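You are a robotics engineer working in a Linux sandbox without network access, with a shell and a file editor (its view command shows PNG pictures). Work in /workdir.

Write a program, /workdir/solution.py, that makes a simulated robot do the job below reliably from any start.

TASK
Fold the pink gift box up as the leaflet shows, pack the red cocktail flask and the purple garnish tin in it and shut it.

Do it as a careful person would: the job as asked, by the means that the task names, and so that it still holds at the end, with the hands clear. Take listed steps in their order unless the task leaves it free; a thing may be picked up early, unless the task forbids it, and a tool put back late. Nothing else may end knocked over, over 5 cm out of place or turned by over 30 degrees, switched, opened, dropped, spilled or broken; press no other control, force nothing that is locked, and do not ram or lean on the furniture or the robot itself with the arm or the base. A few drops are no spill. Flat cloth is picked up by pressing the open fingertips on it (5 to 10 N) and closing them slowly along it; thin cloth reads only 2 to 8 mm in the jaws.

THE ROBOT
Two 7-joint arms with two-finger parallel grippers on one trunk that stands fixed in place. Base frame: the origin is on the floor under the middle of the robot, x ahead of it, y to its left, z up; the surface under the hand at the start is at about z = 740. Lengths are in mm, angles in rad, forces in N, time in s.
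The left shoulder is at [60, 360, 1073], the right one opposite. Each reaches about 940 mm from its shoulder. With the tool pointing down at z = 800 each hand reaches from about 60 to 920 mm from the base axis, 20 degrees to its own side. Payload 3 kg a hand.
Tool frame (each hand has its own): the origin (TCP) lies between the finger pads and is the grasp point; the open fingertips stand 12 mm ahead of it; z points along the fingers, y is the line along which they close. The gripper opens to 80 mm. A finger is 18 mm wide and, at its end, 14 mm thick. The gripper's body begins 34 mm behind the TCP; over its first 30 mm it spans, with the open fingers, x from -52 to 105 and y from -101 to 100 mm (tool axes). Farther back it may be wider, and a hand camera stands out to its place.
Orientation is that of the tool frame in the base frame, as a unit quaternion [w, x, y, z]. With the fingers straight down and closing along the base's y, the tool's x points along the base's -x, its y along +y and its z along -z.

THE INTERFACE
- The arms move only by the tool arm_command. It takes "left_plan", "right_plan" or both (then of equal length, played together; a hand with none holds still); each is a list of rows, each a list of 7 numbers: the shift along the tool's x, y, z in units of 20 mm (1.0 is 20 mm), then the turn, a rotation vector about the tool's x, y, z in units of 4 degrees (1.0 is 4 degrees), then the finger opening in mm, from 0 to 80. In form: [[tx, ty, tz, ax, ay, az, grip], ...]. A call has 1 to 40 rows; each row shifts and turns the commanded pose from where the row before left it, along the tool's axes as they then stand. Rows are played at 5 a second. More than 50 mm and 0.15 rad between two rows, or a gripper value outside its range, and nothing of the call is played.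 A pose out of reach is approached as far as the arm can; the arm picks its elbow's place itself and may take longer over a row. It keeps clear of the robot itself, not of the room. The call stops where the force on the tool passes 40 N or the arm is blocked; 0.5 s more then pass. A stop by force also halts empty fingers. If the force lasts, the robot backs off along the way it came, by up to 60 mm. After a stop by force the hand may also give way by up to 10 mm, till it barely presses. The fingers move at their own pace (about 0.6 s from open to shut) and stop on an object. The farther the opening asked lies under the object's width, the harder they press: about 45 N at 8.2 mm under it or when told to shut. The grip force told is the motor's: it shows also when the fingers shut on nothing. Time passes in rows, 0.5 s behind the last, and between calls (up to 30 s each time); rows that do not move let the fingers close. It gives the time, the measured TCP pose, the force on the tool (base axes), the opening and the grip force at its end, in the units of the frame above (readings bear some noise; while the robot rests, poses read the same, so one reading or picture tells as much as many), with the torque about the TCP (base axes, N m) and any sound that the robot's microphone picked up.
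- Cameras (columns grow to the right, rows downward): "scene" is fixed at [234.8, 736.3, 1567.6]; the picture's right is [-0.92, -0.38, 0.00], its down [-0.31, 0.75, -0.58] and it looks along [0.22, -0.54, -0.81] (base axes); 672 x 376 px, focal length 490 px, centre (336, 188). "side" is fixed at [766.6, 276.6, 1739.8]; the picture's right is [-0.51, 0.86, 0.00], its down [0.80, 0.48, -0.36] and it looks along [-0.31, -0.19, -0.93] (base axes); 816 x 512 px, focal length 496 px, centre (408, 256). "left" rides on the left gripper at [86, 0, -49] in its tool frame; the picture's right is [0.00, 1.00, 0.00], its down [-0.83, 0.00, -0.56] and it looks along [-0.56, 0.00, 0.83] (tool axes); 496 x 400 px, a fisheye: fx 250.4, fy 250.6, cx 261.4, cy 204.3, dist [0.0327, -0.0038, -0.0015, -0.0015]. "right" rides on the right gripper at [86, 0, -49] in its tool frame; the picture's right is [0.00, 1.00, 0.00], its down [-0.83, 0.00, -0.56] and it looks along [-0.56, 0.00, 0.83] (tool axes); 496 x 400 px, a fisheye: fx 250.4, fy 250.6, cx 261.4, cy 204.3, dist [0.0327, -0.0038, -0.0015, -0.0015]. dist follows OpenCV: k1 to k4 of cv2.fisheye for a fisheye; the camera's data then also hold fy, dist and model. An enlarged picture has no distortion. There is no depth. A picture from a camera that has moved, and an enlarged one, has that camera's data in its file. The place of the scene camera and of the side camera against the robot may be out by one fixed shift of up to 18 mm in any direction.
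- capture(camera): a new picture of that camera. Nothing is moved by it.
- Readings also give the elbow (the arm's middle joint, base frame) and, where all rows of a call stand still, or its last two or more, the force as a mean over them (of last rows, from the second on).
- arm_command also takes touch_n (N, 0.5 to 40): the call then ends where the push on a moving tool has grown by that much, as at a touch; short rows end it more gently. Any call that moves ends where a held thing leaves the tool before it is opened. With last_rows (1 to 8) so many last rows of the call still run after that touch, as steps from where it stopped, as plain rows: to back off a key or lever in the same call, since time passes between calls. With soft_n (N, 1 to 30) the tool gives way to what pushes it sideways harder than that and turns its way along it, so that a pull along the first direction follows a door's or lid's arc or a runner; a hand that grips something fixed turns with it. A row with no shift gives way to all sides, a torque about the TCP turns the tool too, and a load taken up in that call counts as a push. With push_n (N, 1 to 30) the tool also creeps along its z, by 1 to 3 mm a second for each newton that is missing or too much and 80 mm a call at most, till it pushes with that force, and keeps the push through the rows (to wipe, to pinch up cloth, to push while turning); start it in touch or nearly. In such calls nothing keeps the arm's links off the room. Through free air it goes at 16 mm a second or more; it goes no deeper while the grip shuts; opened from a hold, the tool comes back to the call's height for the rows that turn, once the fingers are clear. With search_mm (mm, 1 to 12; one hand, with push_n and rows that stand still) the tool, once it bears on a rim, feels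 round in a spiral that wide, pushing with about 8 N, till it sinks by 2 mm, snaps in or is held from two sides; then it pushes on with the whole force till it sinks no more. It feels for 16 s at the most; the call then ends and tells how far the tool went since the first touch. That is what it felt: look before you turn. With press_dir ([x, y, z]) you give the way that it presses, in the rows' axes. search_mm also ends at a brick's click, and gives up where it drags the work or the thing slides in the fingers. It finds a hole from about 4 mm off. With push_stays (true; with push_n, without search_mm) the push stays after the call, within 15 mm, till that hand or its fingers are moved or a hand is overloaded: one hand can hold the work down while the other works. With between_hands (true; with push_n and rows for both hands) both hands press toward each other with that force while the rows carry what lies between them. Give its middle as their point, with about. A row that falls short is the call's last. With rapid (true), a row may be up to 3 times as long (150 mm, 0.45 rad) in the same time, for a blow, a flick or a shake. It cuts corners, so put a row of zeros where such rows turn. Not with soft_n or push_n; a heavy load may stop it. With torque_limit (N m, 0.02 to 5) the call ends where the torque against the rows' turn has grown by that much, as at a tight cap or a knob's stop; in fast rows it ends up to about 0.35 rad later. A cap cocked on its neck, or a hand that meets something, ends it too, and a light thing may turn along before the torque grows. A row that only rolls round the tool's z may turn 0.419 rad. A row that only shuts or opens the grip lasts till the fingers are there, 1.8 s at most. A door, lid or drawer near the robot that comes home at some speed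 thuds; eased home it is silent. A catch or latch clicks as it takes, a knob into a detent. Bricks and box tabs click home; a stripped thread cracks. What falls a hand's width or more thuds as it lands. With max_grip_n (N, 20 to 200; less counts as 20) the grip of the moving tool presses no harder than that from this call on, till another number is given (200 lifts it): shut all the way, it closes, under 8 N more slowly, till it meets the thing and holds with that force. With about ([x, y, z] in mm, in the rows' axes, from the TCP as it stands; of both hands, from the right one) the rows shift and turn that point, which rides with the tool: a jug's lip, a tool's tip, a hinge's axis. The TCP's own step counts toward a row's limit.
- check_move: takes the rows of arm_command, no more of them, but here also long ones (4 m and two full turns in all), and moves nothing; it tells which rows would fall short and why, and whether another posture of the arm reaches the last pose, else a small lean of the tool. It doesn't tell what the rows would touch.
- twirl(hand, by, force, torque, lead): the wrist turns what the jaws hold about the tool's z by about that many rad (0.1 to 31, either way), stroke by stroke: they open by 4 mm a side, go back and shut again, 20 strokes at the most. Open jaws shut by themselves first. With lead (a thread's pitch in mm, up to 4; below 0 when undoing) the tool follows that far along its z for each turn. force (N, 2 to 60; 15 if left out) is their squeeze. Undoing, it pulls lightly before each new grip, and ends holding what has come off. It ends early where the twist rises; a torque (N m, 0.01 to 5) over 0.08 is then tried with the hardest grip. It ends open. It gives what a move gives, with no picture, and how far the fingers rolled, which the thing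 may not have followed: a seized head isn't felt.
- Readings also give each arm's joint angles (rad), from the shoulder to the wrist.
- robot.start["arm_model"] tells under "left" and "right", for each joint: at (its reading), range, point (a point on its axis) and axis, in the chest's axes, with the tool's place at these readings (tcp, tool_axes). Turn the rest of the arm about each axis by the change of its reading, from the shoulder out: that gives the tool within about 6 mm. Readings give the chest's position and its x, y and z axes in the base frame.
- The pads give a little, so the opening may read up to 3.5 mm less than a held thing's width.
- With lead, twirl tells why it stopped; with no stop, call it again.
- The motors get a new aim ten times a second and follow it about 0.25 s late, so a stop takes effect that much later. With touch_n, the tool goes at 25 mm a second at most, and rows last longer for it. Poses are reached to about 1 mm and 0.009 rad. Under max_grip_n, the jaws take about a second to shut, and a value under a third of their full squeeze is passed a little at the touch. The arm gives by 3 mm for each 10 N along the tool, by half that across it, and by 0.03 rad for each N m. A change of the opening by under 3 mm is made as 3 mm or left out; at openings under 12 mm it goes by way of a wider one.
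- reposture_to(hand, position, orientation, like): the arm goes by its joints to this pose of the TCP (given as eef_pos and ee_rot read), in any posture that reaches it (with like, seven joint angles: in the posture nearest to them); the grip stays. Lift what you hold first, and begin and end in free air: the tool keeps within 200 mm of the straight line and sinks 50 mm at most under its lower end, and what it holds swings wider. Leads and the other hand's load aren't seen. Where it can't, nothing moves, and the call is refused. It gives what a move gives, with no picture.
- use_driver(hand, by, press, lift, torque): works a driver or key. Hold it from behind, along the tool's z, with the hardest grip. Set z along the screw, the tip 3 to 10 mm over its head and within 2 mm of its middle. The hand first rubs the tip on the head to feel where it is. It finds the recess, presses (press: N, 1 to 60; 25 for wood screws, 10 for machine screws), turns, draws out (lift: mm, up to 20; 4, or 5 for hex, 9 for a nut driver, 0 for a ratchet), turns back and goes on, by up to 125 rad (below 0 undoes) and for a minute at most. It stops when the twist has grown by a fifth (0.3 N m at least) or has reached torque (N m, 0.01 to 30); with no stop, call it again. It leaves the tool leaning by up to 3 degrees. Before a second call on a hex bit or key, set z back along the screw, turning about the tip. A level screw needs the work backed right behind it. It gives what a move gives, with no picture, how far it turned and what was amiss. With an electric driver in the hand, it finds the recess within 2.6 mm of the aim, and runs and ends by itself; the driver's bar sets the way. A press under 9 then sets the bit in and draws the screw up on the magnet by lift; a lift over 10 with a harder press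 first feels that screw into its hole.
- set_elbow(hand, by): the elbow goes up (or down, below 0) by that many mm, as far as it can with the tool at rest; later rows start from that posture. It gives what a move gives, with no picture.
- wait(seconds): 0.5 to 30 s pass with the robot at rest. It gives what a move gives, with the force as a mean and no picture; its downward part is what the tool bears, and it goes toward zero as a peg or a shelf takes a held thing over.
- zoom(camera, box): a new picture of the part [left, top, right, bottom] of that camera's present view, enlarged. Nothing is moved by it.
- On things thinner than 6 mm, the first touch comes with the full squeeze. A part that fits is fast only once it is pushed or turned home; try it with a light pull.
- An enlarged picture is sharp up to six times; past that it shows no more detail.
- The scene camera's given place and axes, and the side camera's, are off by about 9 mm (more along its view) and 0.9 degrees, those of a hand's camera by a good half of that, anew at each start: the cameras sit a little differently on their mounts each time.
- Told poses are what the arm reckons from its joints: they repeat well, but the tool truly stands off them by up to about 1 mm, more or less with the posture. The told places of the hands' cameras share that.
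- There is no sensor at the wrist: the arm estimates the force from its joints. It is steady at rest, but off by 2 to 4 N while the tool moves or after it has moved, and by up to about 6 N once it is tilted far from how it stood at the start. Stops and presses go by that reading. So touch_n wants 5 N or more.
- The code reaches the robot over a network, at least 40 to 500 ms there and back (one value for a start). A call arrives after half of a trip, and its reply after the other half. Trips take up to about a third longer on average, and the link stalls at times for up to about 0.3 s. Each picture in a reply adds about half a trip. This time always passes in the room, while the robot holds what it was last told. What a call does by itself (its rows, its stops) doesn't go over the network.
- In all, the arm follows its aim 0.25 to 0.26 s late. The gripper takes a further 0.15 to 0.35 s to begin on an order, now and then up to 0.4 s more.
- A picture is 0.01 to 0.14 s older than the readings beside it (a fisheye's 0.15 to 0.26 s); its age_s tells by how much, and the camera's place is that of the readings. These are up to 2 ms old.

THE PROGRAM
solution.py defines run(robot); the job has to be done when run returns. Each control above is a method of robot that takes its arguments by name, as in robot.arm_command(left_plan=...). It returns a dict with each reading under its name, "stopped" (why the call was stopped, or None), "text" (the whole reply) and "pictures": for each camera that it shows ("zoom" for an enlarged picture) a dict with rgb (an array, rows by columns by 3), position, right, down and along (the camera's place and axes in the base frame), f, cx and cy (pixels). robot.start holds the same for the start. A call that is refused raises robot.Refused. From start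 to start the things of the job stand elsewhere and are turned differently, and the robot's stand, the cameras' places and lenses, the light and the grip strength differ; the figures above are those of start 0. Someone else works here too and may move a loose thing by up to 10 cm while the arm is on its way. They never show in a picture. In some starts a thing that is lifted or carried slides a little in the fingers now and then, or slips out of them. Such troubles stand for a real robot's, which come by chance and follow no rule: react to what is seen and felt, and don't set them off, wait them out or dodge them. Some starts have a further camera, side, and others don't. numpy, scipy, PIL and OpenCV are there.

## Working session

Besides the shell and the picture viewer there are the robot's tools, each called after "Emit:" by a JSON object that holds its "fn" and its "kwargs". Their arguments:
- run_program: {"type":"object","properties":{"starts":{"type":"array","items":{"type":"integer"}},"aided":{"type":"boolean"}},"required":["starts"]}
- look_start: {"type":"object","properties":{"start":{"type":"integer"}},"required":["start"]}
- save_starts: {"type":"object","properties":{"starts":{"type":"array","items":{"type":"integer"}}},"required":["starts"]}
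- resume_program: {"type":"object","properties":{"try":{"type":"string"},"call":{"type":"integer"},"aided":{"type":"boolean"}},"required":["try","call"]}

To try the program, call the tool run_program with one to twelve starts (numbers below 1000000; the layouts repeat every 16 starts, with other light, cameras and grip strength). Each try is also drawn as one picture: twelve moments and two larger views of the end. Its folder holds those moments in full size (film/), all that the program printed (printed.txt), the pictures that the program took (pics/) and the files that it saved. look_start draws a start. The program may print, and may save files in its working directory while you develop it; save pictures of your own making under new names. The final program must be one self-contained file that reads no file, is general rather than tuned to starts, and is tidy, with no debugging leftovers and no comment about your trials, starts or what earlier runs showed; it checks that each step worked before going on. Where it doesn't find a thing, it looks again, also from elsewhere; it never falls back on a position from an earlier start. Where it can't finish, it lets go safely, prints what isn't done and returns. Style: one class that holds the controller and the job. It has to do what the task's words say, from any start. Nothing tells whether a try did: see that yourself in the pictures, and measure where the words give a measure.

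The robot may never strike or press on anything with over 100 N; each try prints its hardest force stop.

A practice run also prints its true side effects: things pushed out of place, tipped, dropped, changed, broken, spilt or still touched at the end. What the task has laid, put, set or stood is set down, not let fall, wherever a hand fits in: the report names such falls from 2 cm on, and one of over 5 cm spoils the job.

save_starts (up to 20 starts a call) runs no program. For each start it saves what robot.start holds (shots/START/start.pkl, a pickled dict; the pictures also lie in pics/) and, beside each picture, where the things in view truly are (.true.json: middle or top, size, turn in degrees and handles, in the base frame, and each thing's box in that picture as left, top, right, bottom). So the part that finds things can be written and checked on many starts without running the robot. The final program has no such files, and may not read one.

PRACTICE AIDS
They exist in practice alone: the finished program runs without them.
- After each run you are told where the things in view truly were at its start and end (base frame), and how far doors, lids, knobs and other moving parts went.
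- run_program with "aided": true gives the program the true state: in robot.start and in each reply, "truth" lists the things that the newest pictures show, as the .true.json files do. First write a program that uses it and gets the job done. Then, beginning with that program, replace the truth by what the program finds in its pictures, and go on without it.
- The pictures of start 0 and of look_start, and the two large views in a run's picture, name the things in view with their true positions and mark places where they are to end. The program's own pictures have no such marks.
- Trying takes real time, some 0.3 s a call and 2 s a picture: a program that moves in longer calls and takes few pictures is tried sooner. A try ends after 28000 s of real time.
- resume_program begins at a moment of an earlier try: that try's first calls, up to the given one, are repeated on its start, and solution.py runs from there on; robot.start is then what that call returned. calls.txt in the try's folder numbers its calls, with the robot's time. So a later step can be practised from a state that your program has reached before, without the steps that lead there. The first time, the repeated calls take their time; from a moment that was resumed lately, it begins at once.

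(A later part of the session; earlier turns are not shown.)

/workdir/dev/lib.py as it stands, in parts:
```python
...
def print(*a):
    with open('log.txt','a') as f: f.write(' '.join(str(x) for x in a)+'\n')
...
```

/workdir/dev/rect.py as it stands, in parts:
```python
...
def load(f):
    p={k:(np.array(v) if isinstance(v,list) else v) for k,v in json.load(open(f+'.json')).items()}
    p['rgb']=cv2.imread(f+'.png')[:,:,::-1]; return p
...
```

```bash
cd /workdir && ls dev runs && cat dev/lib.py
```

```text
dev:
a.png
b.png
c.png
e1.py
e10.py
e11.py
e2.py
e3.py
e4.py
e5.py
e6.py
e7.py
e8.py
e9.py
geo.py
last.sh
lib.py
m_left.png
m_right.png
m_scene.png
m_side.png
mk.sh
mock.py
mont.py
p1.py
p2.py
p3.py
p4.py
rect.py
top.py

runs:
002_start6
003_start5
004_start5
005_start5
006_start5
007_start5
008_start5
009_start5
010_start5
011_start5
012_start5
013_start5
014_start5
015_start10
016_start10
017_start10
018_start10
019_start10
020_start10
021_start10
022_start10
import numpy as np, cv2, time
_LOG=[]
def print(*a):
    with open('log.txt','a') as f: f.write(' '.join(str(x) for x in a)+'\n')
from scipy.spatial.transform import Rotation as Rot
np.set_printoptions(precision=1, suppress=True, linewidth=200)
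def rz(a): return Rot.from_euler('z',a,degrees=True).as_matrix()
def rax(ax,a): ax=np.array(ax,float); return Rot.from_rotvec(ax/np.linalg.norm(ax)*np.radians(a)).as_matrix()
DOWN=np.diag([-1.,1,-1])
def quat2R(q): return Rot.from_quat([q[1],q[2],q[3],q[0]]).as_matrix()
def R2quat(R): q=Rot.from_matrix(R).as_quat(); return [q[3],q[0],q[1],q[2]]
def frame(z,y):
    z=np.array(z,float); z/=np.linalg.norm(z); y=np.array(y,float); y-=z*(y@z); y/=np.linalg.norm(y)
    return np.column_stack([np.cross(y,z),y,z])
class Dev:
    def __init__(s,robot):
        s.r=robot; s.last=robot.start; s.T={}; s.upd(robot.start)
        s.cmd={h:s.pose(h) for h in ('left','right')}
        s.grip={h:float(min(80,max(0,s.last[h+'_gripper_width']))) for h in ('left','right')}
    def upd(s,r):
        if 'left_eef_pos' in r: s.last=r
        t=r.get('truth')
        if t:
            if isinstance(t,dict): t=t['things']
            s.fresh={x['name'].replace('pink gift box ','') for x in t}
            for x in t: s.T[x['name'].replace('pink gift box ','')]=x
        return r
    def pose(s,h): return np.array(s.last[h+'_eef_pos'],float),quat2R(s.last[h+'_ee_rot'])
    def force(s,h): return np.array(s.last.get(h+'_mean force',s.last[h+'_ft_force']))
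    def interp(s,a,b,step,turn):
        rv=Rot.from_matrix(a[1].T@b[1]).as_rotvec()
        n=max(1,int(np.ceil(max(np.linalg.norm(b[0]-a[0])/step,np.linalg.norm(rv)/turn)-1e-9)))
        return [(a[0]+(b[0]-a[0])*k/n,a[1]@Rot.from_rotvec(rv*k/n).as_matrix()) for k in range(1,n+1)]
    def rows(s,h,way,step=40,turn=.13,grip=None):
        if grip is not None: s.grip[h]=grip
        cur=s.cmd[h]; out=[]
        for w in way:
            if len(w)>2: s.grip[h]=w[2]
            for q in s.interp(cur,(np.array(w[0],float),w[1]),step,turn):
                out.append([*(cur[1].T@(q[0]-cur[0])/20),*(Rot.from_matrix(cur[1].T@q[1]).as_rotvec()/np.radians(4)),s.grip[h]]); cur=q
        s.cmd[h]=cur
        return [[float(v) for v in r] for r in out]
    def go(s,left=None,right=None,step=40,turn=.13,still=0,**kw):
        P={h:s.rows(h,w,step,turn) for h,w in (('left',left),('right',right)) if w is not None}
        n=max(len(p) for p in P.values())+still
        for h in P: P[h]+=[[0,0,0,0,0,0,s.grip[h]]]*(n-len(P[h]))
        for i in range(0,n,40):
            r=s.upd(s.r.arm_command(**{h+'_plan':p[i:i+40] for h,p in P.items()},**kw))
            if r['stopped']:
                print('  STOP',r['stopped'])
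                for h in P: s.cmd[h]=s.pose(h)
                break
        s.notes(r)
        for h in P:
            e=np.linalg.norm(s.cmd[h][0]-s.pose(h)[0]); a=Rot.from_matrix(s.cmd[h][1].T@s.pose(h)[1]).magnitude()
            if e>16 or a>.1 or 'push_n' in kw:
                if 'push_n' not in kw: print('  SHORT',h,round(e,1),round(a,2))
                s.cmd[h]=s.pose(h)
        return r
    def notes(s,r):
        for l in r['text'].split('\n'):
            if not l.startswith(('clock','left_','right_','chest','left joints','right joints','stops so far','stopped in','hardest')): print('  NOTE',l)
    def mv(s,h,way,**kw): return s.go(**{h:way},**kw)
    def cap(s,c): return s.upd(s.r.capture(camera=c))['pictures'][c]
    def zoom(s,c,box): return s.upd(s.r.zoom(camera=c,box=[int(b) for b in box]))['pictures']['zoom']
    def setbox(s):
        b=s.T['pink gift box']; s.c=np.array([*b['centre'][:2],740.]); yaw=b['yaw']-90
        s.B=rz(yaw); s.yaw=yaw
    def W(s,u,v,z): return s.c+s.B@np.array([u,v,z],float)
    def L(s,p): return s.B.T@(np.array(p)-s.c)
    def angles(s):
        return ' '.join(f"{''.join(w[0] for w in n.split())}={t['now']:.0f}" for n,t in sorted(s.T.items()) if 'now' in t)
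    def st(s,tag=''):
        o=f"[{s.last['clock']:.0f}] {tag}"
        for h in ('left','right'):
            o+=f" | {h[0]} {s.L(s.pose(h)[0])} err{s.B.T@(s.pose(h)[0]-s.cmd[h][0])} F{s.B.T@s.force(h)} g{s.last[h+'_gripper_width']:.1f}"
        print(o)
def project(pic,P):
    d=np.atleast_2d(P)-pic['position']; x,y,z=d@pic['right'],d@pic['down'],d@pic['along']
    if pic.get('model')=='fisheye':
        r=np.hypot(x,y); th=np.arctan2(r,z); k=pic['dist']
        td=th*(1+k[0]*th**2+k[1]*th**4+k[2]*th**6+k[3]*th**8)/np.maximum(r,1e-9)
        return np.stack([pic['cx']+pic['f']*x*td,pic['cy']+pic['fy']*y*td],-1)
    return np.stack([pic['cx']+pic['f']*x/z,pic['cy']+pic['f']*y/z],-1)
UP=np.array([0,0,1.])
def tipose(d,P,n,tilt,yoff,cam,zoff=12):
    # tool pose with its point (0,yoff,zoff) [y measured along n] at box point P; tilt>0 raises the finger on the +n side
    n=d.B@np.array([n[0],n[1],0.]); t=np.radians(tilt)
    y=n*np.cos(t)+UP*np.sin(t); z=-UP*np.cos(t)+n*np.sin(t)
    R=frame(z,y)
    if R[:,0]@(d.B@np.array([cam[0],cam[1],0.]))<0: R=R@rz(180)
    return d.W(*P)-y*yoff-z*zoff,R
def sync(d,h): d.cmd[h]=d.pose(h)
def boxs(d): b=d.T['pink gift box']; return f"box {b['centre']} {b['yaw']} {b['tilt']}"
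```

```bash
cd /workdir && cat dev/p2.py dev/p3.py dev/p4.py dev/e10.py && cat dev/mk.sh dev/last.sh dev/mock.py
```

```text
PIV={'pink gift box':((0,0),[]),'left side':((0,-76.5),[]),'right side':((0,76.5),[]),'front wall':((81.5,0),[]),'back wall':((-81.5,0),[]),
 'lid':((-134.5,0),['back wall']),'lid flap':((-287.5,0),['back wall','lid']),'wall top':((134.5,0),['front wall']),'inner wall':((141.3,0),['front wall','wall top'])}
def fitbox(d):
    A=[];Bq=[]
    for n,(p,par) in PIV.items():
        if n in d.fresh and all(abs(d.T.get(q,{'now':0})['now'])<4 for q in par):
            A.append(p); Bq.append(d.T[n].get('pivot',d.T[n]['centre'])[:2])
    A=np.array(A,float);Bq=np.array(Bq,float)
    if len(A)<3: d.setbox(); return
    a=A-A.mean(0);b=Bq-Bq.mean(0)
    d.yaw=np.degrees(np.arctan2((a[:,0]*b[:,1]-a[:,1]*b[:,0]).sum(),(a*b).sum())); d.B=rz(d.yaw)
    d.c=np.array([*(Bq.mean(0)-d.B[:2,:2]@A.mean(0)),740.])
def tool(d,P,az,lu=0,lv=0,tip=(0,0,12)):
    # camera toward box azimuth az; wrist leans toward +u by lu, toward +v by lv
    R=d.B@rax([1,0,0],-lv)@rax([0,1,0],lu)@rz(az+180)@DOWN
    return d.W(*P)-R@np.array(tip,float),R
def low(d,P,az,lu=0,lv=0):
    # pose whose lowest fingertip corner is at P
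    R=tool(d,P,az,lu,lv)[1]
    return tool(d,P,az,lu,lv,(-8.8*np.sign(R[2,0]) if abs(R[2,0])>.05 else 0,0,12))
def check(d,left=None,right=None):
    cmd,g=dict(d.cmd),dict(d.grip)
    P={h:d.rows(h,w,1e4,1.5) for h,w in (('left',left),('right',right)) if w is not None}
    d.cmd,d.grip=cmd,g
    n=max(len(p) for p in P.values())
    r=d.r.check_move(**{h+'_plan':p+[[0,0,0,0,0,0,p[-1][6]]]*(n-len(p)) for h,p in P.items()})
    return [k+': '+str(v) for k,v in r.items() if 'short' in k]
def rep(d,tag):
    fitbox(d); print(f"[{d.last['clock']:.0f}]",tag,d.angles(),'| box',d.c[:2],round(d.yaw,1),d.T['pink gift box']['tilt'],d.T['pink gift box']['centre'][2])
def hold(d,h,P,az,lu=0,force=25,w=80):
    d.mv(h,[(*low(d,(*P,110),az,lu),w),low(d,(*P,8),az,lu)])
    d.mv(h,[low(d,(*P,0),az,lu)],step=2)
    R=d.cmd[h][1]
    d.go(**{h:[]},still=6,push_n=force,push_stays=True,press_dir=[float(x) for x in R.T@-UP]); d.st('hold'); rep(d,'held')
def leave(d,h,dz=120,grip=None):
    if grip is not None: d.grip[h]=grip; d.go(**{h:[]},still=2)
    p,R=d.cmd[h]; d.mv(h,[(p+UP*dz,R)],still=1); sync(d,h)
def prise(d,h,name,H,n,L,az,tops,over=3.5,spiral=3,lu=0,lv=0,zt=None):
    H=np.array([*H,0.]); N=np.array([*n,0.]); R=tool(d,H,az,lu,lv)[1]; m=R.T@d.B@N
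    tip=(-8.8*np.sign(m[0]),0,12) if abs(m[0])>abs(m[1]) else (-8.8*np.sign(R[2,0])*(abs(R[2,0])>.05),-14.3*np.sign(m[1]),12)
    def at(r,z): return tool(d,H+N*r+UP*z,az,lu,lv,tip)
    d.mv(h,[(*at(L+6,100),0),at(L+6,10)],still=1); sync(d,h)
    d.mv(h,[at(L+6,-1),at(L-over,-0.5)],step=3); d.st('edge')
    zt=zt or .68*L; way=[]
    for a in (7,14,21,28,35,42):
        t=np.radians(a); r=L-over-spiral*a/42
        way.append(at(r*np.cos(t)+1.*np.sin(t),min(zt,1.5+r*np.sin(t)-1.*np.cos(t))))
    def face(a):
        t=np.radians(a); return at(L*np.cos(t)+1.4*np.sin(t) if a<90 else (zt-1.5)/np.tan(t)+1.4/np.sin(t),zt)
    for top in tops:
        d.mv(h,way+[face(top)],step=10); d.st('arc'); rep(d,f'{name} at {top}'); way=[]
        d.mv(h,[face(top-35)],step=10); rep(d,'  back')
    leave(d,h,80); rep(d,'  rest')
def pinch(d,h,H,n,a,az,r=35,lu=0,grip=200):
    pass
def pinchpose(d,H,n,a,az,r,lu=0):
    # tool astride a wall that stands at angle a on the crease H, TCP r from the crease
    t=np.radians(a); P=np.array([*H,1.5])+r*(np.array([*n,0])*np.cos(t)+UP*np.sin(t))
    return tool(d,P,az,lu+(90-a)*n[0],(90-a)*n[1],(0,0,0))
def shut(d,h,w=0,**kw):
    d.grip[h]=w; d.go(**{h:[]},still=2,**kw); return d.last[h+'_gripper_width']
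def carry(d,h,c,yaw):
    p,R=d.cmd[h]; c=np.array([*c,740.]); way=[]
    for k in np.linspace(0,1,9)[1:]:
        Q=rz((yaw-d.yaw)*k); way.append((d.c+(c-d.c)*k+Q@(p-d.c),Q@R))
    d.mv(h,way,step=15,turn=.06,still=1)
def ear(d,h,name,su,sv,tops,az0,a0=0,r=36,z=44):
    H=np.array([78.2*su,76.5*sv,z])
    def at(a):
        t=np.radians(a); return tool(d,H+r*np.array([su*np.cos(t),-sv*np.sin(t),0]),az0-su*sv*a,tip=(0,0,0))
    p,R=at(a0); d.mv(h,[(p+UP*70,R,30),(p,R)],still=1)
    for top in tops:
        w=shut(d,h); rep(d,f'pinched {w}') if 0 else 0
        d.mv(h,[at(a) for a in np.linspace(a0,top,int(abs(top-a0)/7)+2)[1:]],still=1); b=d.T[name]['now']
        shut(d,h,45); print(name,'w',w,'top',top,'got',b,'rest',d.T[name]['now'],boxs(d)); a0=top
    leave(d,h,70); rep(d,'ear done')
def prise(d,h,name,H,n,L,az,tops,over=5.5,w=60,lift=7,sw=3.,first=1,zt=None,fine=False,slide=0):
    fitbox(d); H=np.array([*H,0.]); N=np.array([*n,0.]); E=np.cross(N,UP)*first; R0=tool(d,H,az)[1]
    sx=-np.sign(R0[:,0]@d.B@N); sy=np.sign(R0[:,1]@d.B@E); s=w/2+7
    def at(which,r,z,roll,yaw):
        # which=+1 lifting finger, -1 taking finger; roll raises the lifting finger, yaw puts it ahead
        R=rax(d.B@np.cross(E,-N),yaw)@rax(d.B@np.cross(E,UP),roll)@R0
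        return d.W(*(H+N*r+UP*z+E*s*which))-R@np.array([8.8*sx,s*sy*which,12]),R
    def where(which):
        p,R=d.pose(h); q=d.L(p+R@np.array([8.8*sx,s*sy*which,12]))-H; return np.array([q@N,q[2]])
    d.mv(h,[(*at(1,L+4,90,-1,sw),w),at(1,L+4,5,-1,sw)],still=1); sync(d,h)
    d.mv(h,[at(1,L+4,-1.5,-1,sw)],step=1.3); z0=where(1)[1]; F=d.B.T@d.force(h)
    d.mv(h,[at(1,L+4,z0+.3,-1,sw)]+[at(1,r,z0+.3,-1,sw) for r in np.arange(L+3,L-over-.1,-1)]); print(name,'table',round(z0,1),F,'edge',where(1),d.B.T@d.force(h))
    roll=np.degrees(np.arcsin((lift-1)/(2*s))); r1=np.sqrt(L*L-lift*lift)-over
    way=[at(1,L-over,z0+lift/2,roll/2-.5,sw),at(1,r1,z0+lift,roll,sw),at(1,r1,z0+lift,roll,0),at(-1,r1,z0+1.5,roll,-sw)]
    zt=zt or .66*L; gap=lift-1
    for a in (17,25,33,41,49):
        t=np.radians(a); way.append(at(-1,(L-over)*np.cos(t),min(zt,L*np.sin(t)-gap),roll*(49-a)/40,-sw*(49-a)/40))
    def face(a):
        t=np.radians(a); return at(-1,L*np.cos(t)+1.4*np.sin(t) if a<90 else (zt-1.5)/np.tan(t)+1.4/np.sin(t),zt,0,0)
    if fine:
        for q in way: d.mv(h,[q]); print('   ',d.T[name]['now'],where(1),where(-1),d.B.T@d.force(h),d.T['pink gift box']['centre'])
        way=[]
    else: d.mv(h,way); print('   ',d.T[name]['now'],where(1),where(-1),d.B.T@d.force(h),d.T['pink gift box']['centre'])
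    if d.T[name]['now']<20: raise Fail('prise')
    def over_(a,r=L-11,du=0):
        t=np.radians(a); p,R=at(-1,r*np.cos(t)+1.4*np.sin(t),1.5+r*np.sin(t)-1.4*np.cos(t),0,0); return p+d.B@E*du,R
    if tops:
        top,dw=tops; way=[face(min(top,90))]+[over_(a,du=slide*min(1,(a-90)/20)) for a in np.arange(100,top+1,5)]
        d.mv(h,way,step=8); a=d.T[name]['now']; F=d.B.T@d.force(h); wait(d,dw)
        d.mv(h,[over_(a,du=slide) for a in np.arange(top,95,-15)]+[(face(.75*top-30)[0]+d.B@E*slide,face(90)[1])],step=12); print('   top',top,'got',a,F,'rest',d.T[name]['now'],boxs(d))
        leave(d,h,60); rep(d,'  rest')
    return d.T[name]['now']
def press(d,h,want,zero,first):
    # want: force on the tool (box axes)
    p,R=d.cmd[h]; sh=np.array([60,360 if h=='left' else -360,0])-p; sh[2]=0; sh/=np.linalg.norm(sh)
    d.mv(h,[(p-UP*first+sh*first*.4,R)],step=1.2,still=1)
    for k in range(4):
        F=d.force(h)-zero; e=d.B@np.array(want)-F; print('   press',d.B.T@F,d.B.T@(d.pose(h)[0]-d.cmd[h][0]),d.T['pink gift box']['centre'])
        if np.abs(e).max()<2.5: break
        p,R=d.cmd[h]; d.mv(h,[(p-e*.35+sh*e[2]*.14,R)],step=1.2,still=1)
def hold(d,h,P,az,lu=0,want=(0,0,26),w=80):
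    d.mv(h,[(*low(d,(*P,110),az,lu),w),low(d,(*P,8),az,lu)],still=1); zero=d.force(h)
    d.mv(h,[low(d,(*P,2.5),az,lu)],step=1.4)
    press(d,h,want,zero,7); rep(d,'held')
def clamp(d,h,u,az,lu,want,a0):
    H=(u,76.5); r=53+2-(46*np.cos(np.radians(lu))-32*abs(np.sin(np.radians(lu))))+12*np.cos(np.radians(lu))
    d.mv(h,[(*pinchpose(d,H,(0,1),90,az,130,lu),70),pinchpose(d,H,(0,1),90,az,r,lu)],still=1); zero=d.force(h)
    print('clamp r',r,shut(d,h),d.last[h+'_finger_force']); rep(d,'clamped')
    press(d,h,want,zero,6); rep(d,'pressed')
class Fail(Exception): pass
_go=Dev.go
def _go2(s,*a,**k):
    r=_go(s,*a,**k)
    if (r['stopped'] and 'touch_n' not in k) or 'out of reach' in r['text']: raise Fail(r['stopped'] or 'short')
    return r
Dev.go=_go2
def wait(d,t): d.upd(d.r.wait(seconds=t))
def press(d,h,N,zero):
    p,R=d.cmd[h]; sh=np.array([60,360 if h=='left' else -360,0])-p; sh[2]=0; way=-UP+.28*sh/np.linalg.norm(sh); dz=6
    for k in range(3):
        d.mv(h,[(p+way*dz,R)],step=1.2,still=1); F=d.force(h)-zero; e=d.pose(h)[0]-d.cmd[h][0]
        print('   press',round(dz,1),d.B.T@F,d.B.T@e,d.T['pink gift box']['centre'])
        if F[2]>N-3: break
        dz+=min(8,(N-F[2])*.5)
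def leave(d,h,dz=120,grip=None):
    if grip is not None: d.grip[h]=grip; d.go(**{h:[]},still=2)
    p,R=d.cmd[h]; d.mv(h,[(d.pose(h)[0],R),(d.pose(h)[0]+UP*dz,R)],still=1)
def hold(d,h,P,az,lu=0,N=25,w=80):
    d.mv(h,[(*low(d,(*P,120),az,lu),w),low(d,(*P,8),az,lu)],still=1); zero=d.force(h)
    d.mv(h,[low(d,(*P,2.5),az,lu)],step=1.4)
    press(d,h,N,zero); rep(d,'held')
def grab(d,h,u,az,lu=0,r=38,sv=1):
    H=(u,76.5*sv); n=(0,sv); a=np.radians(d.T['right side' if sv>0 else 'left side']['now']); w=min(80,53*abs(np.cos(a))+30); off=d.B@np.array([0,sv*53*np.cos(a)/2,0])
    p,R=pinchpose(d,H,n,90,az,r,lu)
    d.mv(h,[(p+off+UP*90,R,w),(p+off,R)],still=1); zero=d.force(h)
    d.mv(h,[(p+off*(1-k/5),R,w*(1-k/5)) for k in range(1,6)],still=2); print('grab',d.last[h+'_gripper_width'],d.last[h+'_finger_force']); rep(d,'grabbed'); return zero
def push_ear(d,h,name,su,sv,az,top=150,dwell=7,z=22):
    fitbox(d); a=np.radians(d.T['right side' if sv>0 else 'left side']['now']); H=np.array([78.2*su,sv*(76.5+35/np.tan(a)),z]); R=tool(d,H,az)[1]
    def at(a,gap=0):
        t=np.radians(a); e=np.array([su*np.cos(t),-sv*np.sin(t),0]); n=np.array([su*np.sin(t),sv*np.cos(t),0]); m=R.T@d.B@n
        return tool(d,H+e*38+n*(1.4+gap+8.8*abs(m[0])+14.3*abs(m[1])),az)
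    p,R=at(0,8); d.mv(h,[(p+UP*70,R,0),(p,R)])
    d.mv(h,[at(a) for a in np.linspace(0,top,13)]); b=d.T[name]['now']; wait(d,dwell)
    d.mv(h,[at(a) for a in np.linspace(top,70,5)]); leave(d,h,70); rep(d,f'{name} got {b}')
def s1(d):
    d.mv('left',[([450,380,1000],DOWN)])
    hold(d,'right',(-30,-15),0,-30)
    prise(d,'left','right side',(20,76.5),(0,1),53,90,(82,4))
    d.mv('left',[tool(d,(120,150,200),90)])
    leave(d,'right'); d.mv('right',[([450,-250,1000],DOWN)])
def s2(d):
    grab(d,'left',0,0,r=50)
    carry(d,'left',(560,190),90); rep(d,'carried')
    d.mv('left',[pinchpose(d,(0,76.5),(0,1),a,0,50) for a in np.linspace(90,127,7)]); rep(d,'over'); wait(d,8)
    d.mv('left',[pinchpose(d,(0,76.5),(0,1),a,0,50) for a in np.linspace(127,90,5)])
    leave(d,'left',100,50); d.cap('left'); rep(d,'left')
    d.mv('left',[tool(d,(200,0,200),90)])
def s3(d):
    for lu in (0,-8):
      for uw in (20,40):
        print(lu,uw,check(d,right=[pinchpose(d,(-45,76.5),(0,1),90,180,120,lu),pinchpose(d,(-45,76.5),(0,1),90,180,40,lu)],left=[d.cmd['left']]*2+[tool(d,(uw,-140,100),90),tool(d,(uw,-140,0),90),tool(d,(uw,-85,36),90),tool(d,(uw+30,-55,30),90)]))
    z=grab(d,'right',-45,180,-8,40); press(d,'right',15,z); rep(d,'clamped')
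    prise(d,'left','left side',(25,-76.5),(0,-1),53,90,(135,8),w=40,first=-1,slide=0)
def run(robot):
    d=Dev(robot); d.cap('left'); rep(d,'start')
    try: s1(d); s2(d); s3(d)
    except Fail as e: print('FAIL',e)
#!/bin/bash
cd /workdir; cat dev/lib.py "$@" > solution.py; python3 dev/mock.py 2>&1 | tail -8
#!/bin/bash
d=$(ls -d /workdir/runs/* | sort -V | tail -1); echo $d; cat $d/log.txt
# kinematic stand-in to catch slips in solution.py before a real try
import sys,pickle,json,runpy,os,numpy as np
from scipy.spatial.transform import Rotation as Rot
s=sys.argv[1] if len(sys.argv)>1 else '5'
class R:
    class Refused(Exception): pass
    def __init__(m):
        m.start=pickle.load(open(f'/workdir/shots/{s}/start.pkl','rb')); T={}
        for c in ('left','right','scene'):
            for t in json.load(open(f'/workdir/shots/{s}/pics/000_{c}.true.json'))['things']: T[t['name']]=t
        m.start['truth']=list(T.values()); m.s=dict(m.start); m.s['text']=''; m.s['stopped']=None; m.n=0
    def arm_command(m,left_plan=None,right_plan=None,**k):
        m.s=dict(m.s); m.n+=1
        for h,p in (('left',left_plan),('right',right_plan)):
            if p is None: continue
            assert 1<=len(p)<=40,len(p)
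            x=np.array(m.s[h+'_eef_pos']); q=m.s[h+'_ee_rot']; M=Rot.from_quat([*q[1:],q[0]]).as_matrix()
            for r in p:
                assert np.linalg.norm(r[:3])*20<=50 and np.radians(np.linalg.norm(r[3:6])*4)<=.15 and 0<=r[6]<=80,r
                x=x+M@np.array(r[:3])*20; M=M@Rot.from_rotvec(np.radians(np.array(r[3:6])*4)).as_matrix()
            q=Rot.from_matrix(M).as_quat(); m.s[h+'_eef_pos']=list(x); m.s[h+'_ee_rot']=[q[3],*q[:3]]; m.s[h+'_gripper_width']=r[6]
        m.s['clock']+=len(left_plan or right_plan)*.2+.7
        return m.s
    def zoom(m,camera,box): return {**m.s,'pictures':{'zoom':m.start['pictures']['scene']}}
    def __getattr__(m,n): return lambda **k: m.s
os.makedirs('/tmp/mock',exist_ok=True); os.chdir('/tmp/mock'); open('log.txt','w')
r=R(); runpy.run_path('/workdir/solution.py')['run'](r); print('mock ok',r.n,round(r.s['clock']))
```

View /workdir/start0/pics/000_scene.png

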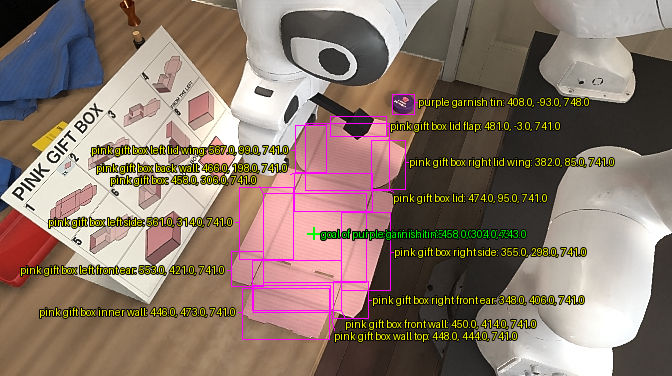

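```bash
cd /workdir && dev/last.sh; ls runs/022_start10 runs/022_start10/pics runs/022_start10/film; ls dev/*.png; ls *.png 2>/dev/null
```

```text
/workdir/runs/022_start10
[0] start bw=-0 fw=-0 iw=-0 lfe=-0 ls=-0 l=0 lf=0 rbe=0 rfe=-0 rlw=0 rs=-0 wt=-0 | box [651.  148.9] 105.1 0 741.0
   press 6 [ 2.  -0.6 12.3] [ 0.4 -1.2  6.8] [651.0, 149.0, 741.0]
   press 12.4 [ 3.3 -1.9 21. ] [ 1.  -2.8 13.1] [651.0, 149.0, 741.0]
   press 14.4 [ 3.2 -0.4 24.7] [ 1.3 -3.3 15.1] [651.0, 149.0, 741.0]
[12] held bw=0 fw=-0 iw=-0 lbe=0 lfe=-0 llw=0 ls=0 l=-0 lf=0 rbe=0 rfe=-0 rlw=0 rs=0 wt=-0 | box [651.  148.9] 105.1 0 741.0
right side table 0.5 [-0.2  0.6  1.8] edge [51.7  1.5] [-0.5  8.7 -0.1]
  NOTE left hand out of reach, approached as far as the arm can: row 3 (row 3: the arm would meet the other arm; short by 2.0 mm and 0.052 rad)
  SHORT left 38.6 0.04
FAIL short
runs/022_start10:
calls.txt
film
film.png
log.txt
pics
printed.txt
solution.py

runs/022_start10/film:
00_0s.png
01_0s.png
02_5s.png
03_5s.png
04_5s.png
05_11s.png
06_11s.png
07_16s.png
08_16s.png
09_16s.png
10_20s.png
11_20s.png

runs/022_start10/pics:
000_left.json
000_left.png
000_right.json
000_right.png
000_scene.json
000_scene.png
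000_side.json
000_side.png
001_left.json
001_left.png
dev/a.png
dev/b.png
dev/c.png
dev/m_left.png
dev/m_right.png
dev/m_scene.png
dev/m_side.png
```

```bash
cd /workdir && cat dev/e9.py; echo ------; cat dev/e11.py; echo -----; cat runs/020_start10/log.txt; cat runs/021_start10/log.txt | head -30
```

```text
def arc(d,h,name,H,n,L,az,over,spiral,angles,drop=0,pics=()):
    fitbox(d); H=np.array([*H,0.]); N=np.array([*n,0.]); R=tool(d,H,az)[1]; m=R.T@d.B@N
    tip=(-8.8*np.sign(m[0]),0,12)
    def at(r,z): return tool(d,H+N*r+UP*z,az,0,0,tip)
    def where():
        p,R=d.pose(h); q=d.L(p+R@np.array(tip))-H; return q@N,q[2]
    d.mv(h,[(*at(L+3,60),0),at(L+3,5)],still=1); sync(d,h)
    d.mv(h,[at(L+3,-1.5)],step=1.3); z0=where()[1]; print('table',z0,d.B.T@d.force(h))
    d.mv(h,[at(L+3,z0+.2)]); print('unload',where(),d.B.T@d.force(h))
    d.mv(h,[at(L-over,z0+.2)],step=1); print('edge',where(),d.B.T@d.force(h))
    for a in angles:
        t=np.radians(a); r=L-over-spiral*a/42
        d.mv(h,[at(r*np.cos(t)+1.*np.sin(t),z0+1.5+r*np.sin(t)-1.*np.cos(t)-drop*a/42)])
        if a in pics: d.zoom(h,[180,180,340,340])
        fitbox(d) if 0 else 0
        b=np.radians(d.T[name]['now']); rr,zz=where(); zz-=1.5+z0
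        print('  cmd',a,'got',d.T[name]['now'],'corner radial',round(rr*np.cos(b)+zz*np.sin(b),1),'normal',round(-rr*np.sin(b)+zz*np.cos(b),1),'F',d.B.T@d.force(h),'e',d.B.T@(d.pose(h)[0]-d.cmd[h][0]),d.T['pink gift box']['centre'],d.T['pink gift box']['tilt'])
    d.mv(h,[at(L+10,60)]); rep(d,'after')
def run(robot):
    d=Dev(robot); d.cap('left'); rep(d,'start')
    d.mv('left',[([450,380,1000],DOWN)])
    hold(d,'right',(-30,-55),0,-35)
    arc(d,'left','right side',(30,76.5),(0,1),53,90,3.5,3,(4,7,11,14,18,21,25,28,32,35,39,42),pics=(14,25,35))
------
def run(robot):
    d=Dev(robot); d.cap('left'); rep(d,'start'); name='right side'; h='left'
    d.mv('left',[tool(d,(120,150,150),90)])
    leave(d,'right',100); hold(d,'right',(-175,0),180,-10,(0,0,20))
    def face(a,r=42):
        t=np.radians(a); return tool(d,(0,76.5+r*np.cos(t)+1.4*np.sin(t),1.5+r*np.sin(t)-1.4*np.cos(t)),90,tip=(-8.8,0,12))
    def out(): d.mv(h,[tool(d,(0,135,80),90),tool(d,(0,135,25),90)])
    d.mv(h,[(*tool(d,(0,135,100),90),20)])
    for top,dw in ((92,0),(92,5),(92,25),(120,0),(120,10),(140,0),(160,0),(160,10),(172,0)):
        d.mv(h,[tool(d,(0,135,30),90)]); zero=d.force(h); fitbox(d)
        d.mv(h,[face(a) for a in np.linspace(60,top,int((top-60)/10)+2)]); a=d.T[name]['now']; F=d.force(h)-zero
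        if dw: d.upd(d.r.wait(seconds=dw))
        F2=d.force(h)-zero
        d.mv(h,[face(a) for a in np.linspace(top,60,int((top-60)/15)+2)]+[tool(d,(0,140,30),90)]); r=d.T[name]['now']
        d.upd(d.r.wait(seconds=4))
        print('top',top,'dwell',dw,'got',a,'F',d.B.T@F,d.B.T@F2,'rest',r,d.T[name]['now'],boxs(d))
-----
[0] start bw=-0 fw=-0 iw=-0 lfe=-0 ls=-0 l=0 lf=0 rbe=0 rfe=-0 rlw=0 rs=-0 wt=-0 | box [651.  148.9] 105.1 0 741.0
   press [ 2.9 -3.4 12.6] [ 1.1 -2.   7.7] [651.0, 148.0, 741.0]
   press [ 3.2 -6.8 19.4] [ 0.5 -3.3 12.3] [650.0, 148.0, 741.0]
   press [-0.3 -0.6 24. ] [-0.3 -3.2 14.5] [650.0, 148.0, 741.0]
   press [ 3.1 -9.1 22.9] [-0.3 -4.7 15.2] [650.0, 148.0, 741.0]
  SHORT right 16.6 0.01
[14] held bw=0 fw=0 iw=-0 lbe=0 lfe=0 llw=0 ls=0 l=-0 lf=0 rbe=0 rfe=-0 rlw=0 rs=0 wt=0 | box [650.1 148.1] 105.0 0 741.0
right side table 0.5 [0.8 2.6 3.8] edge [51.7  0.6] [-0.4  9.7  1.1]
    48.2 [34.1 35.3] [34.4 34.7] [ 0.9 11.   5.4] [652.0, 149.0, 741.0]
   top 80 got 77.8 [2.3 3.3 2.5] rest 48.4 box [652.0, 149.0, 741.0] -165.0 0
   top 90 got 87.8 [-0.7  2.9  5.4] rest 53.4 box [652.0, 149.0, 741.0] -165.0 0
   top 100 got 95.6 [0.4 4.7 1.7] rest 63.3 box [652.0, 149.0, 741.0] -165.0 0
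[34]   rest bw=0 fw=0 iw=-0 lbe=0 lfe=0 llw=0 ls=0 l=-0 lf=0 rbe=0 rfe=-0 rlw=0 rs=46 wt=0 | box [651.8 148.9] 104.7 0 741.0
[34] start bw=0 fw=0 iw=-0 lbe=0 lfe=0 llw=0 ls=0 l=-0 rbe=0 rfe=-0 rs=46 wt=0 | box [651.8 148.9] 104.7 0 741.0
  SHORT right 16.5 0.01
   press [ 1.5 -1.8 11.8] [ 0.8 -2.4  7.5] [650.0, 148.0, 742.0]
   press [-0.7 -0.  17.5] [ 0.6 -2.9 10.2] [650.0, 148.0, 742.0]
   press [ 1.9 -1.4 18.5] [ 0.9 -3.2 11.1] [650.0, 148.0, 742.0]
[50] held bw=-0 fw=0 iw=0 lbe=0 lfe=0 llw=0 ls=0 l=0 lf=0 rbe=0 rfe=-0 rlw=0 rs=46 wt=0 | box [649.7 148. ] 104.8 0 742.0
top 92 dwell 0 got 89.6 F [-4.3  3.2  0.6] [-4.3  3.2  0.6] rest 46.9 46.9 box [652.0, 148.0, 742.0] -166.0 0
top 92 dwell 5 got 90.0 F [1.6 1.4 1.1] [2.  1.6 0.5] rest 49.4 49.4 box [654.0, 148.0, 742.0] -166.0 0
top 92 dwell 25 got 89.9 F [-0.5  1.   0.9] [-0.4  0.9  0.9] rest 49.9 49.9 box [655.0, 148.0, 742.0] -167.0 0
top 120 dwell 0 got 118.7 F [-2.8  3.1  1. ] [-2.8  3.1  1. ] rest 59.5 59.5 box [656.0, 148.0, 742.0] -167.0 0
top 120 dwell 10 got 119.2 F [-0.7  3.9  1.6] [-1.6  3.1  2.2] rest 70.4 70.4 box [656.0, 148.0, 742.0] -167.0 0
top 140 dwell 0 got 137.7 F [1.  6.4 4.3] [1.  6.4 4.3] rest 74.7 74.7 box [656.0, 148.0, 742.0] -167.0 0
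top 160 dwell 0 got 142.8 F [ 8.  15.5 26.3] [ 8.  15.5 26.3] rest 79.1 79.1 box [660.0, 147.0, 742.0] -168.0 0
top 160 dwell 10 got 142.6 F [ 6.4 17.7 23.7] [ 2.2  6.7 13.5] rest 89.8 89.8 box [665.0, 147.0, 742.0] -170.0 0
top 172 dwell 0 got 149.8 F [ 6.6 13.9 30.8] [ 6.6 13.9 30.8] rest 89.8 89.8 box [671.0, 146.0, 742.0] -171.0 0
```

```bash
cd /workdir && cat dev/geo.py | head -60; python3 -c "
import pickle
s=pickle.load(open('shots/10/start.pkl','rb'))
print(s.keys()); print(s['arm_model'])
"
```

```text
import pickle,cv2,numpy as np,json,glob,collections
A=collections.defaultdict(list)
for s in range(16):
    T={}
    for f in glob.glob(f'shots/{s}/pics/*.true.json'):
        for t in json.load(open(f))['things']: T[t['name']]=t
    b=T['pink gift box']; c=np.array(b['centre'])
    fw=T.get('pink gift box inner wall'); lf=T.get('pink gift box lid flap')
    if fw and lf:
        u=np.array(fw['centre'])-np.array(lf['centre']); yaw=np.arctan2(u[1],u[0])
    else: yaw=np.radians(b['yaw']-90)
    R=np.array([[np.cos(yaw),np.sin(yaw),0],[-np.sin(yaw),np.cos(yaw),0],[0,0,1]])
    print(s,b['yaw'],round(np.degrees(yaw),1),c, len(T))
    for n,t in T.items():
        if n.startswith('pink'):
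            for k in ('centre','pivot','top'):
                if k in t: A[n,k].append(R@(np.array(t[k])-c))
            if 'handles' in t: A[n,'h'].append(R@(np.array(t['handles'][0])-c))
            if 'axis' in t: A[n,'ax'].append(R@(np.array(t['axis'])))
for k in sorted(A): print(k,len(A[k]),np.round(np.mean(A[k],0),2),np.round(np.std(A[k],0),1))
dict_keys(['stopped', 'text', 'clock', 'left_eef_pos', 'left_ee_rot', 'left_ft_force', 'left_moment', 'left_gripper_width', 'left_finger_force', 'left_joint angles', 'left_elbow', 'right_eef_pos', 'right_ee_rot', 'right_ft_force', 'right_moment', 'right_gripper_width', 'right_finger_force', 'right_joint angles', 'right_elbow', 'chest position', 'chest axes', 'pictures', 'arm_model'])
{'left': {'at': [0.10838, -0.11222, 0.10838, 2.36527, 0.01571, 0.88767, 0.20595], 'range': [[-2.86234, 2.86234], [-1.72788, 1.72788], [-2.86234, 2.86234], [0.10472, 3.03687], [-2.86234, 2.86234], [-0.57596, 3.12414], [-3.64774, 2.07694]], 'point': [[60.0, 360.0, 0.0], [60.0, 360.0, 0.0], [24.8, 363.8, 314.0], [104.9, 346.1, 323.2], [447.1, 273.2, 144.9], [447.1, 273.2, 144.9], [533.3, 255.1, 37.9]], 'axis': [[0.0, 0.0, -1.0], [0.1083, 0.9941, 0.0], [0.1113, -0.0121, -0.9937], [0.2145, 0.9766, 0.0121], [-0.7593, 0.159, 0.631], [0.2048, 0.9788, -0.0001], [-0.0002, 0.0001, 1.0]], 'slides': [False, False, False, False, False, False, False], 'tcp': [533.3, 255.1, -62.1], 'tool_axes': [[-1.0, 0.0003, -0.0002], [0.0003, 1.0, -0.0001], [0.0002, -0.0001, -1.0]]}, 'right': {'at': [0.16703, 0.05533, 0.08744, 2.06158, -0.00593, 1.02451, 0.25656], 'range': [[-2.86234, 2.86234], [-1.72788, 1.72788], [-2.86234, 2.86234], [0.10472, 3.03687], [-2.86234, 2.86234], [-0.57596, 3.12414], [-3.64774, 2.07694]], 'point': [[60.0, -360.0, 0.0], [60.0, -360.0, 0.0], [77.2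, -357.1, 315.5], [157.0, -336.3, 311.0], [515.9, -242.4, 182.1], [515.9, -242.4, 182.1], [601.0, -220.0, 75.2]], 'axis': [[0.0, 0.0, 1.0], [-0.1662, 0.9861, 0.0], [0.0546, 0.0092, 0.9985], [-0.2516, 0.9678, 0.0048], [0.8265, 0.2175, -0.5192], [-0.2545, 0.9671, -0.0002], [0.0005, -0.0001, -1.0]], 'slides': [False, False, False, False, False, False, False], 'tcp': [601.1, -220.0, -24.8], 'tool_axes': [[-1.0, -0.0009, -0.0005], [-0.0009, 1.0, -0.0001], [0.0005, -0.0001, -1.0]]}}
```

```bash
cd /workdir && python3 - <<'E'
import json,glob,numpy as np
for s in range(16):
    T={}
    for f in glob.glob(f'shots/{s}/pics/*.true.json'):
        for t in json.load(open(f))['things']: T[t['name']]=t
    b=T['pink gift box']; g=lambda n:[ (np.round(t['centre'][:2]).astype(int).tolist(),t.get('yaw')) for k,t in T.items() if n in k]
    print(s,b['centre'][:2],(b['yaw']-90)%360,'flask',g('flask'),'tin',g('garnish'), len(glob.glob(f'shots/{s}/pics/*side.png')))
E
cat runs/022_start10/printed.txt | head -20
```

```text
0 [458.0, 306.0] 94.0 flask [([666, -131], -35.0)] tin [([408, -93], 162.0)] 1
1 [545.0, 201.0] 107.0 flask [([483, -146], 141.0)] tin [([730, -186], -81.0)] 1
2 [555.0, 152.0] 103.0 flask [([618, -227], -91.0)] tin [([445, -122], -172.0)] 1
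3 [649.0, 300.0] 287.0 flask [([631, -22], 77.0)] tin [([865, 46], 150.0)] 1
4 [671.0, 89.0] 110.0 flask [([585, -340], -5.0)] tin [([791, -290], 149.0)] 1
5 [588.0, 75.0] 82.0 flask [([637, -339], 161.0)] tin [([532, -333], -108.0)] 1
6 [531.0, 234.0] 73.0 flask [([584, -161], 16.0)] tin [([465, -153], -42.0)] 1
7 [638.0, 234.0] 71.0 flask [([784, -68], -30.0)] tin [([594, -173], -81.0)] 1
8 [571.0, 160.0] 120.0 flask [([535, -191], -138.0)] tin [([853, -189], 52.0)] 1
9 [596.0, 134.0] 78.0 flask [([683, -238], 111.0)] tin [([574, -295], -170.0)] 1
10 [651.0, 149.0] 105.0 flask [([637, -246], -106.0)] tin [([806, -267], 112.0)] 1
11 [550.0, 108.0] 103.0 flask [([515, -356], -43.0)] tin [([734, -229], 35.0)] 1
12 [540.0, 20.0] 109.0 flask [([736, -340], 154.0)] tin [([437, -267], 166.0)] 1
13 [521.0, 226.0] 63.0 flask [([493, -211], -21.0)] tin [([743, -183], -46.0)] 1
14 [606.0, 106.0] 71.0 flask [([597, -326], 54.0)] tin [([832, -370], 38.0)] 1
15 [686.0, 156.0] 282.0 flask [([829, -237], 148.0)] tin [([604, -243], -164.0)] 1
```

```bash
cd /workdir && sed -i "s/hold(d,'right',(-30,-15),0,-30)/hold(d,'right',(-30,-52),0,-35)/" dev/e10.py && dev/mk.sh dev/p2.py dev/p3.py dev/p4.py dev/e10.py
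```

```text
mock ok 10 25
```

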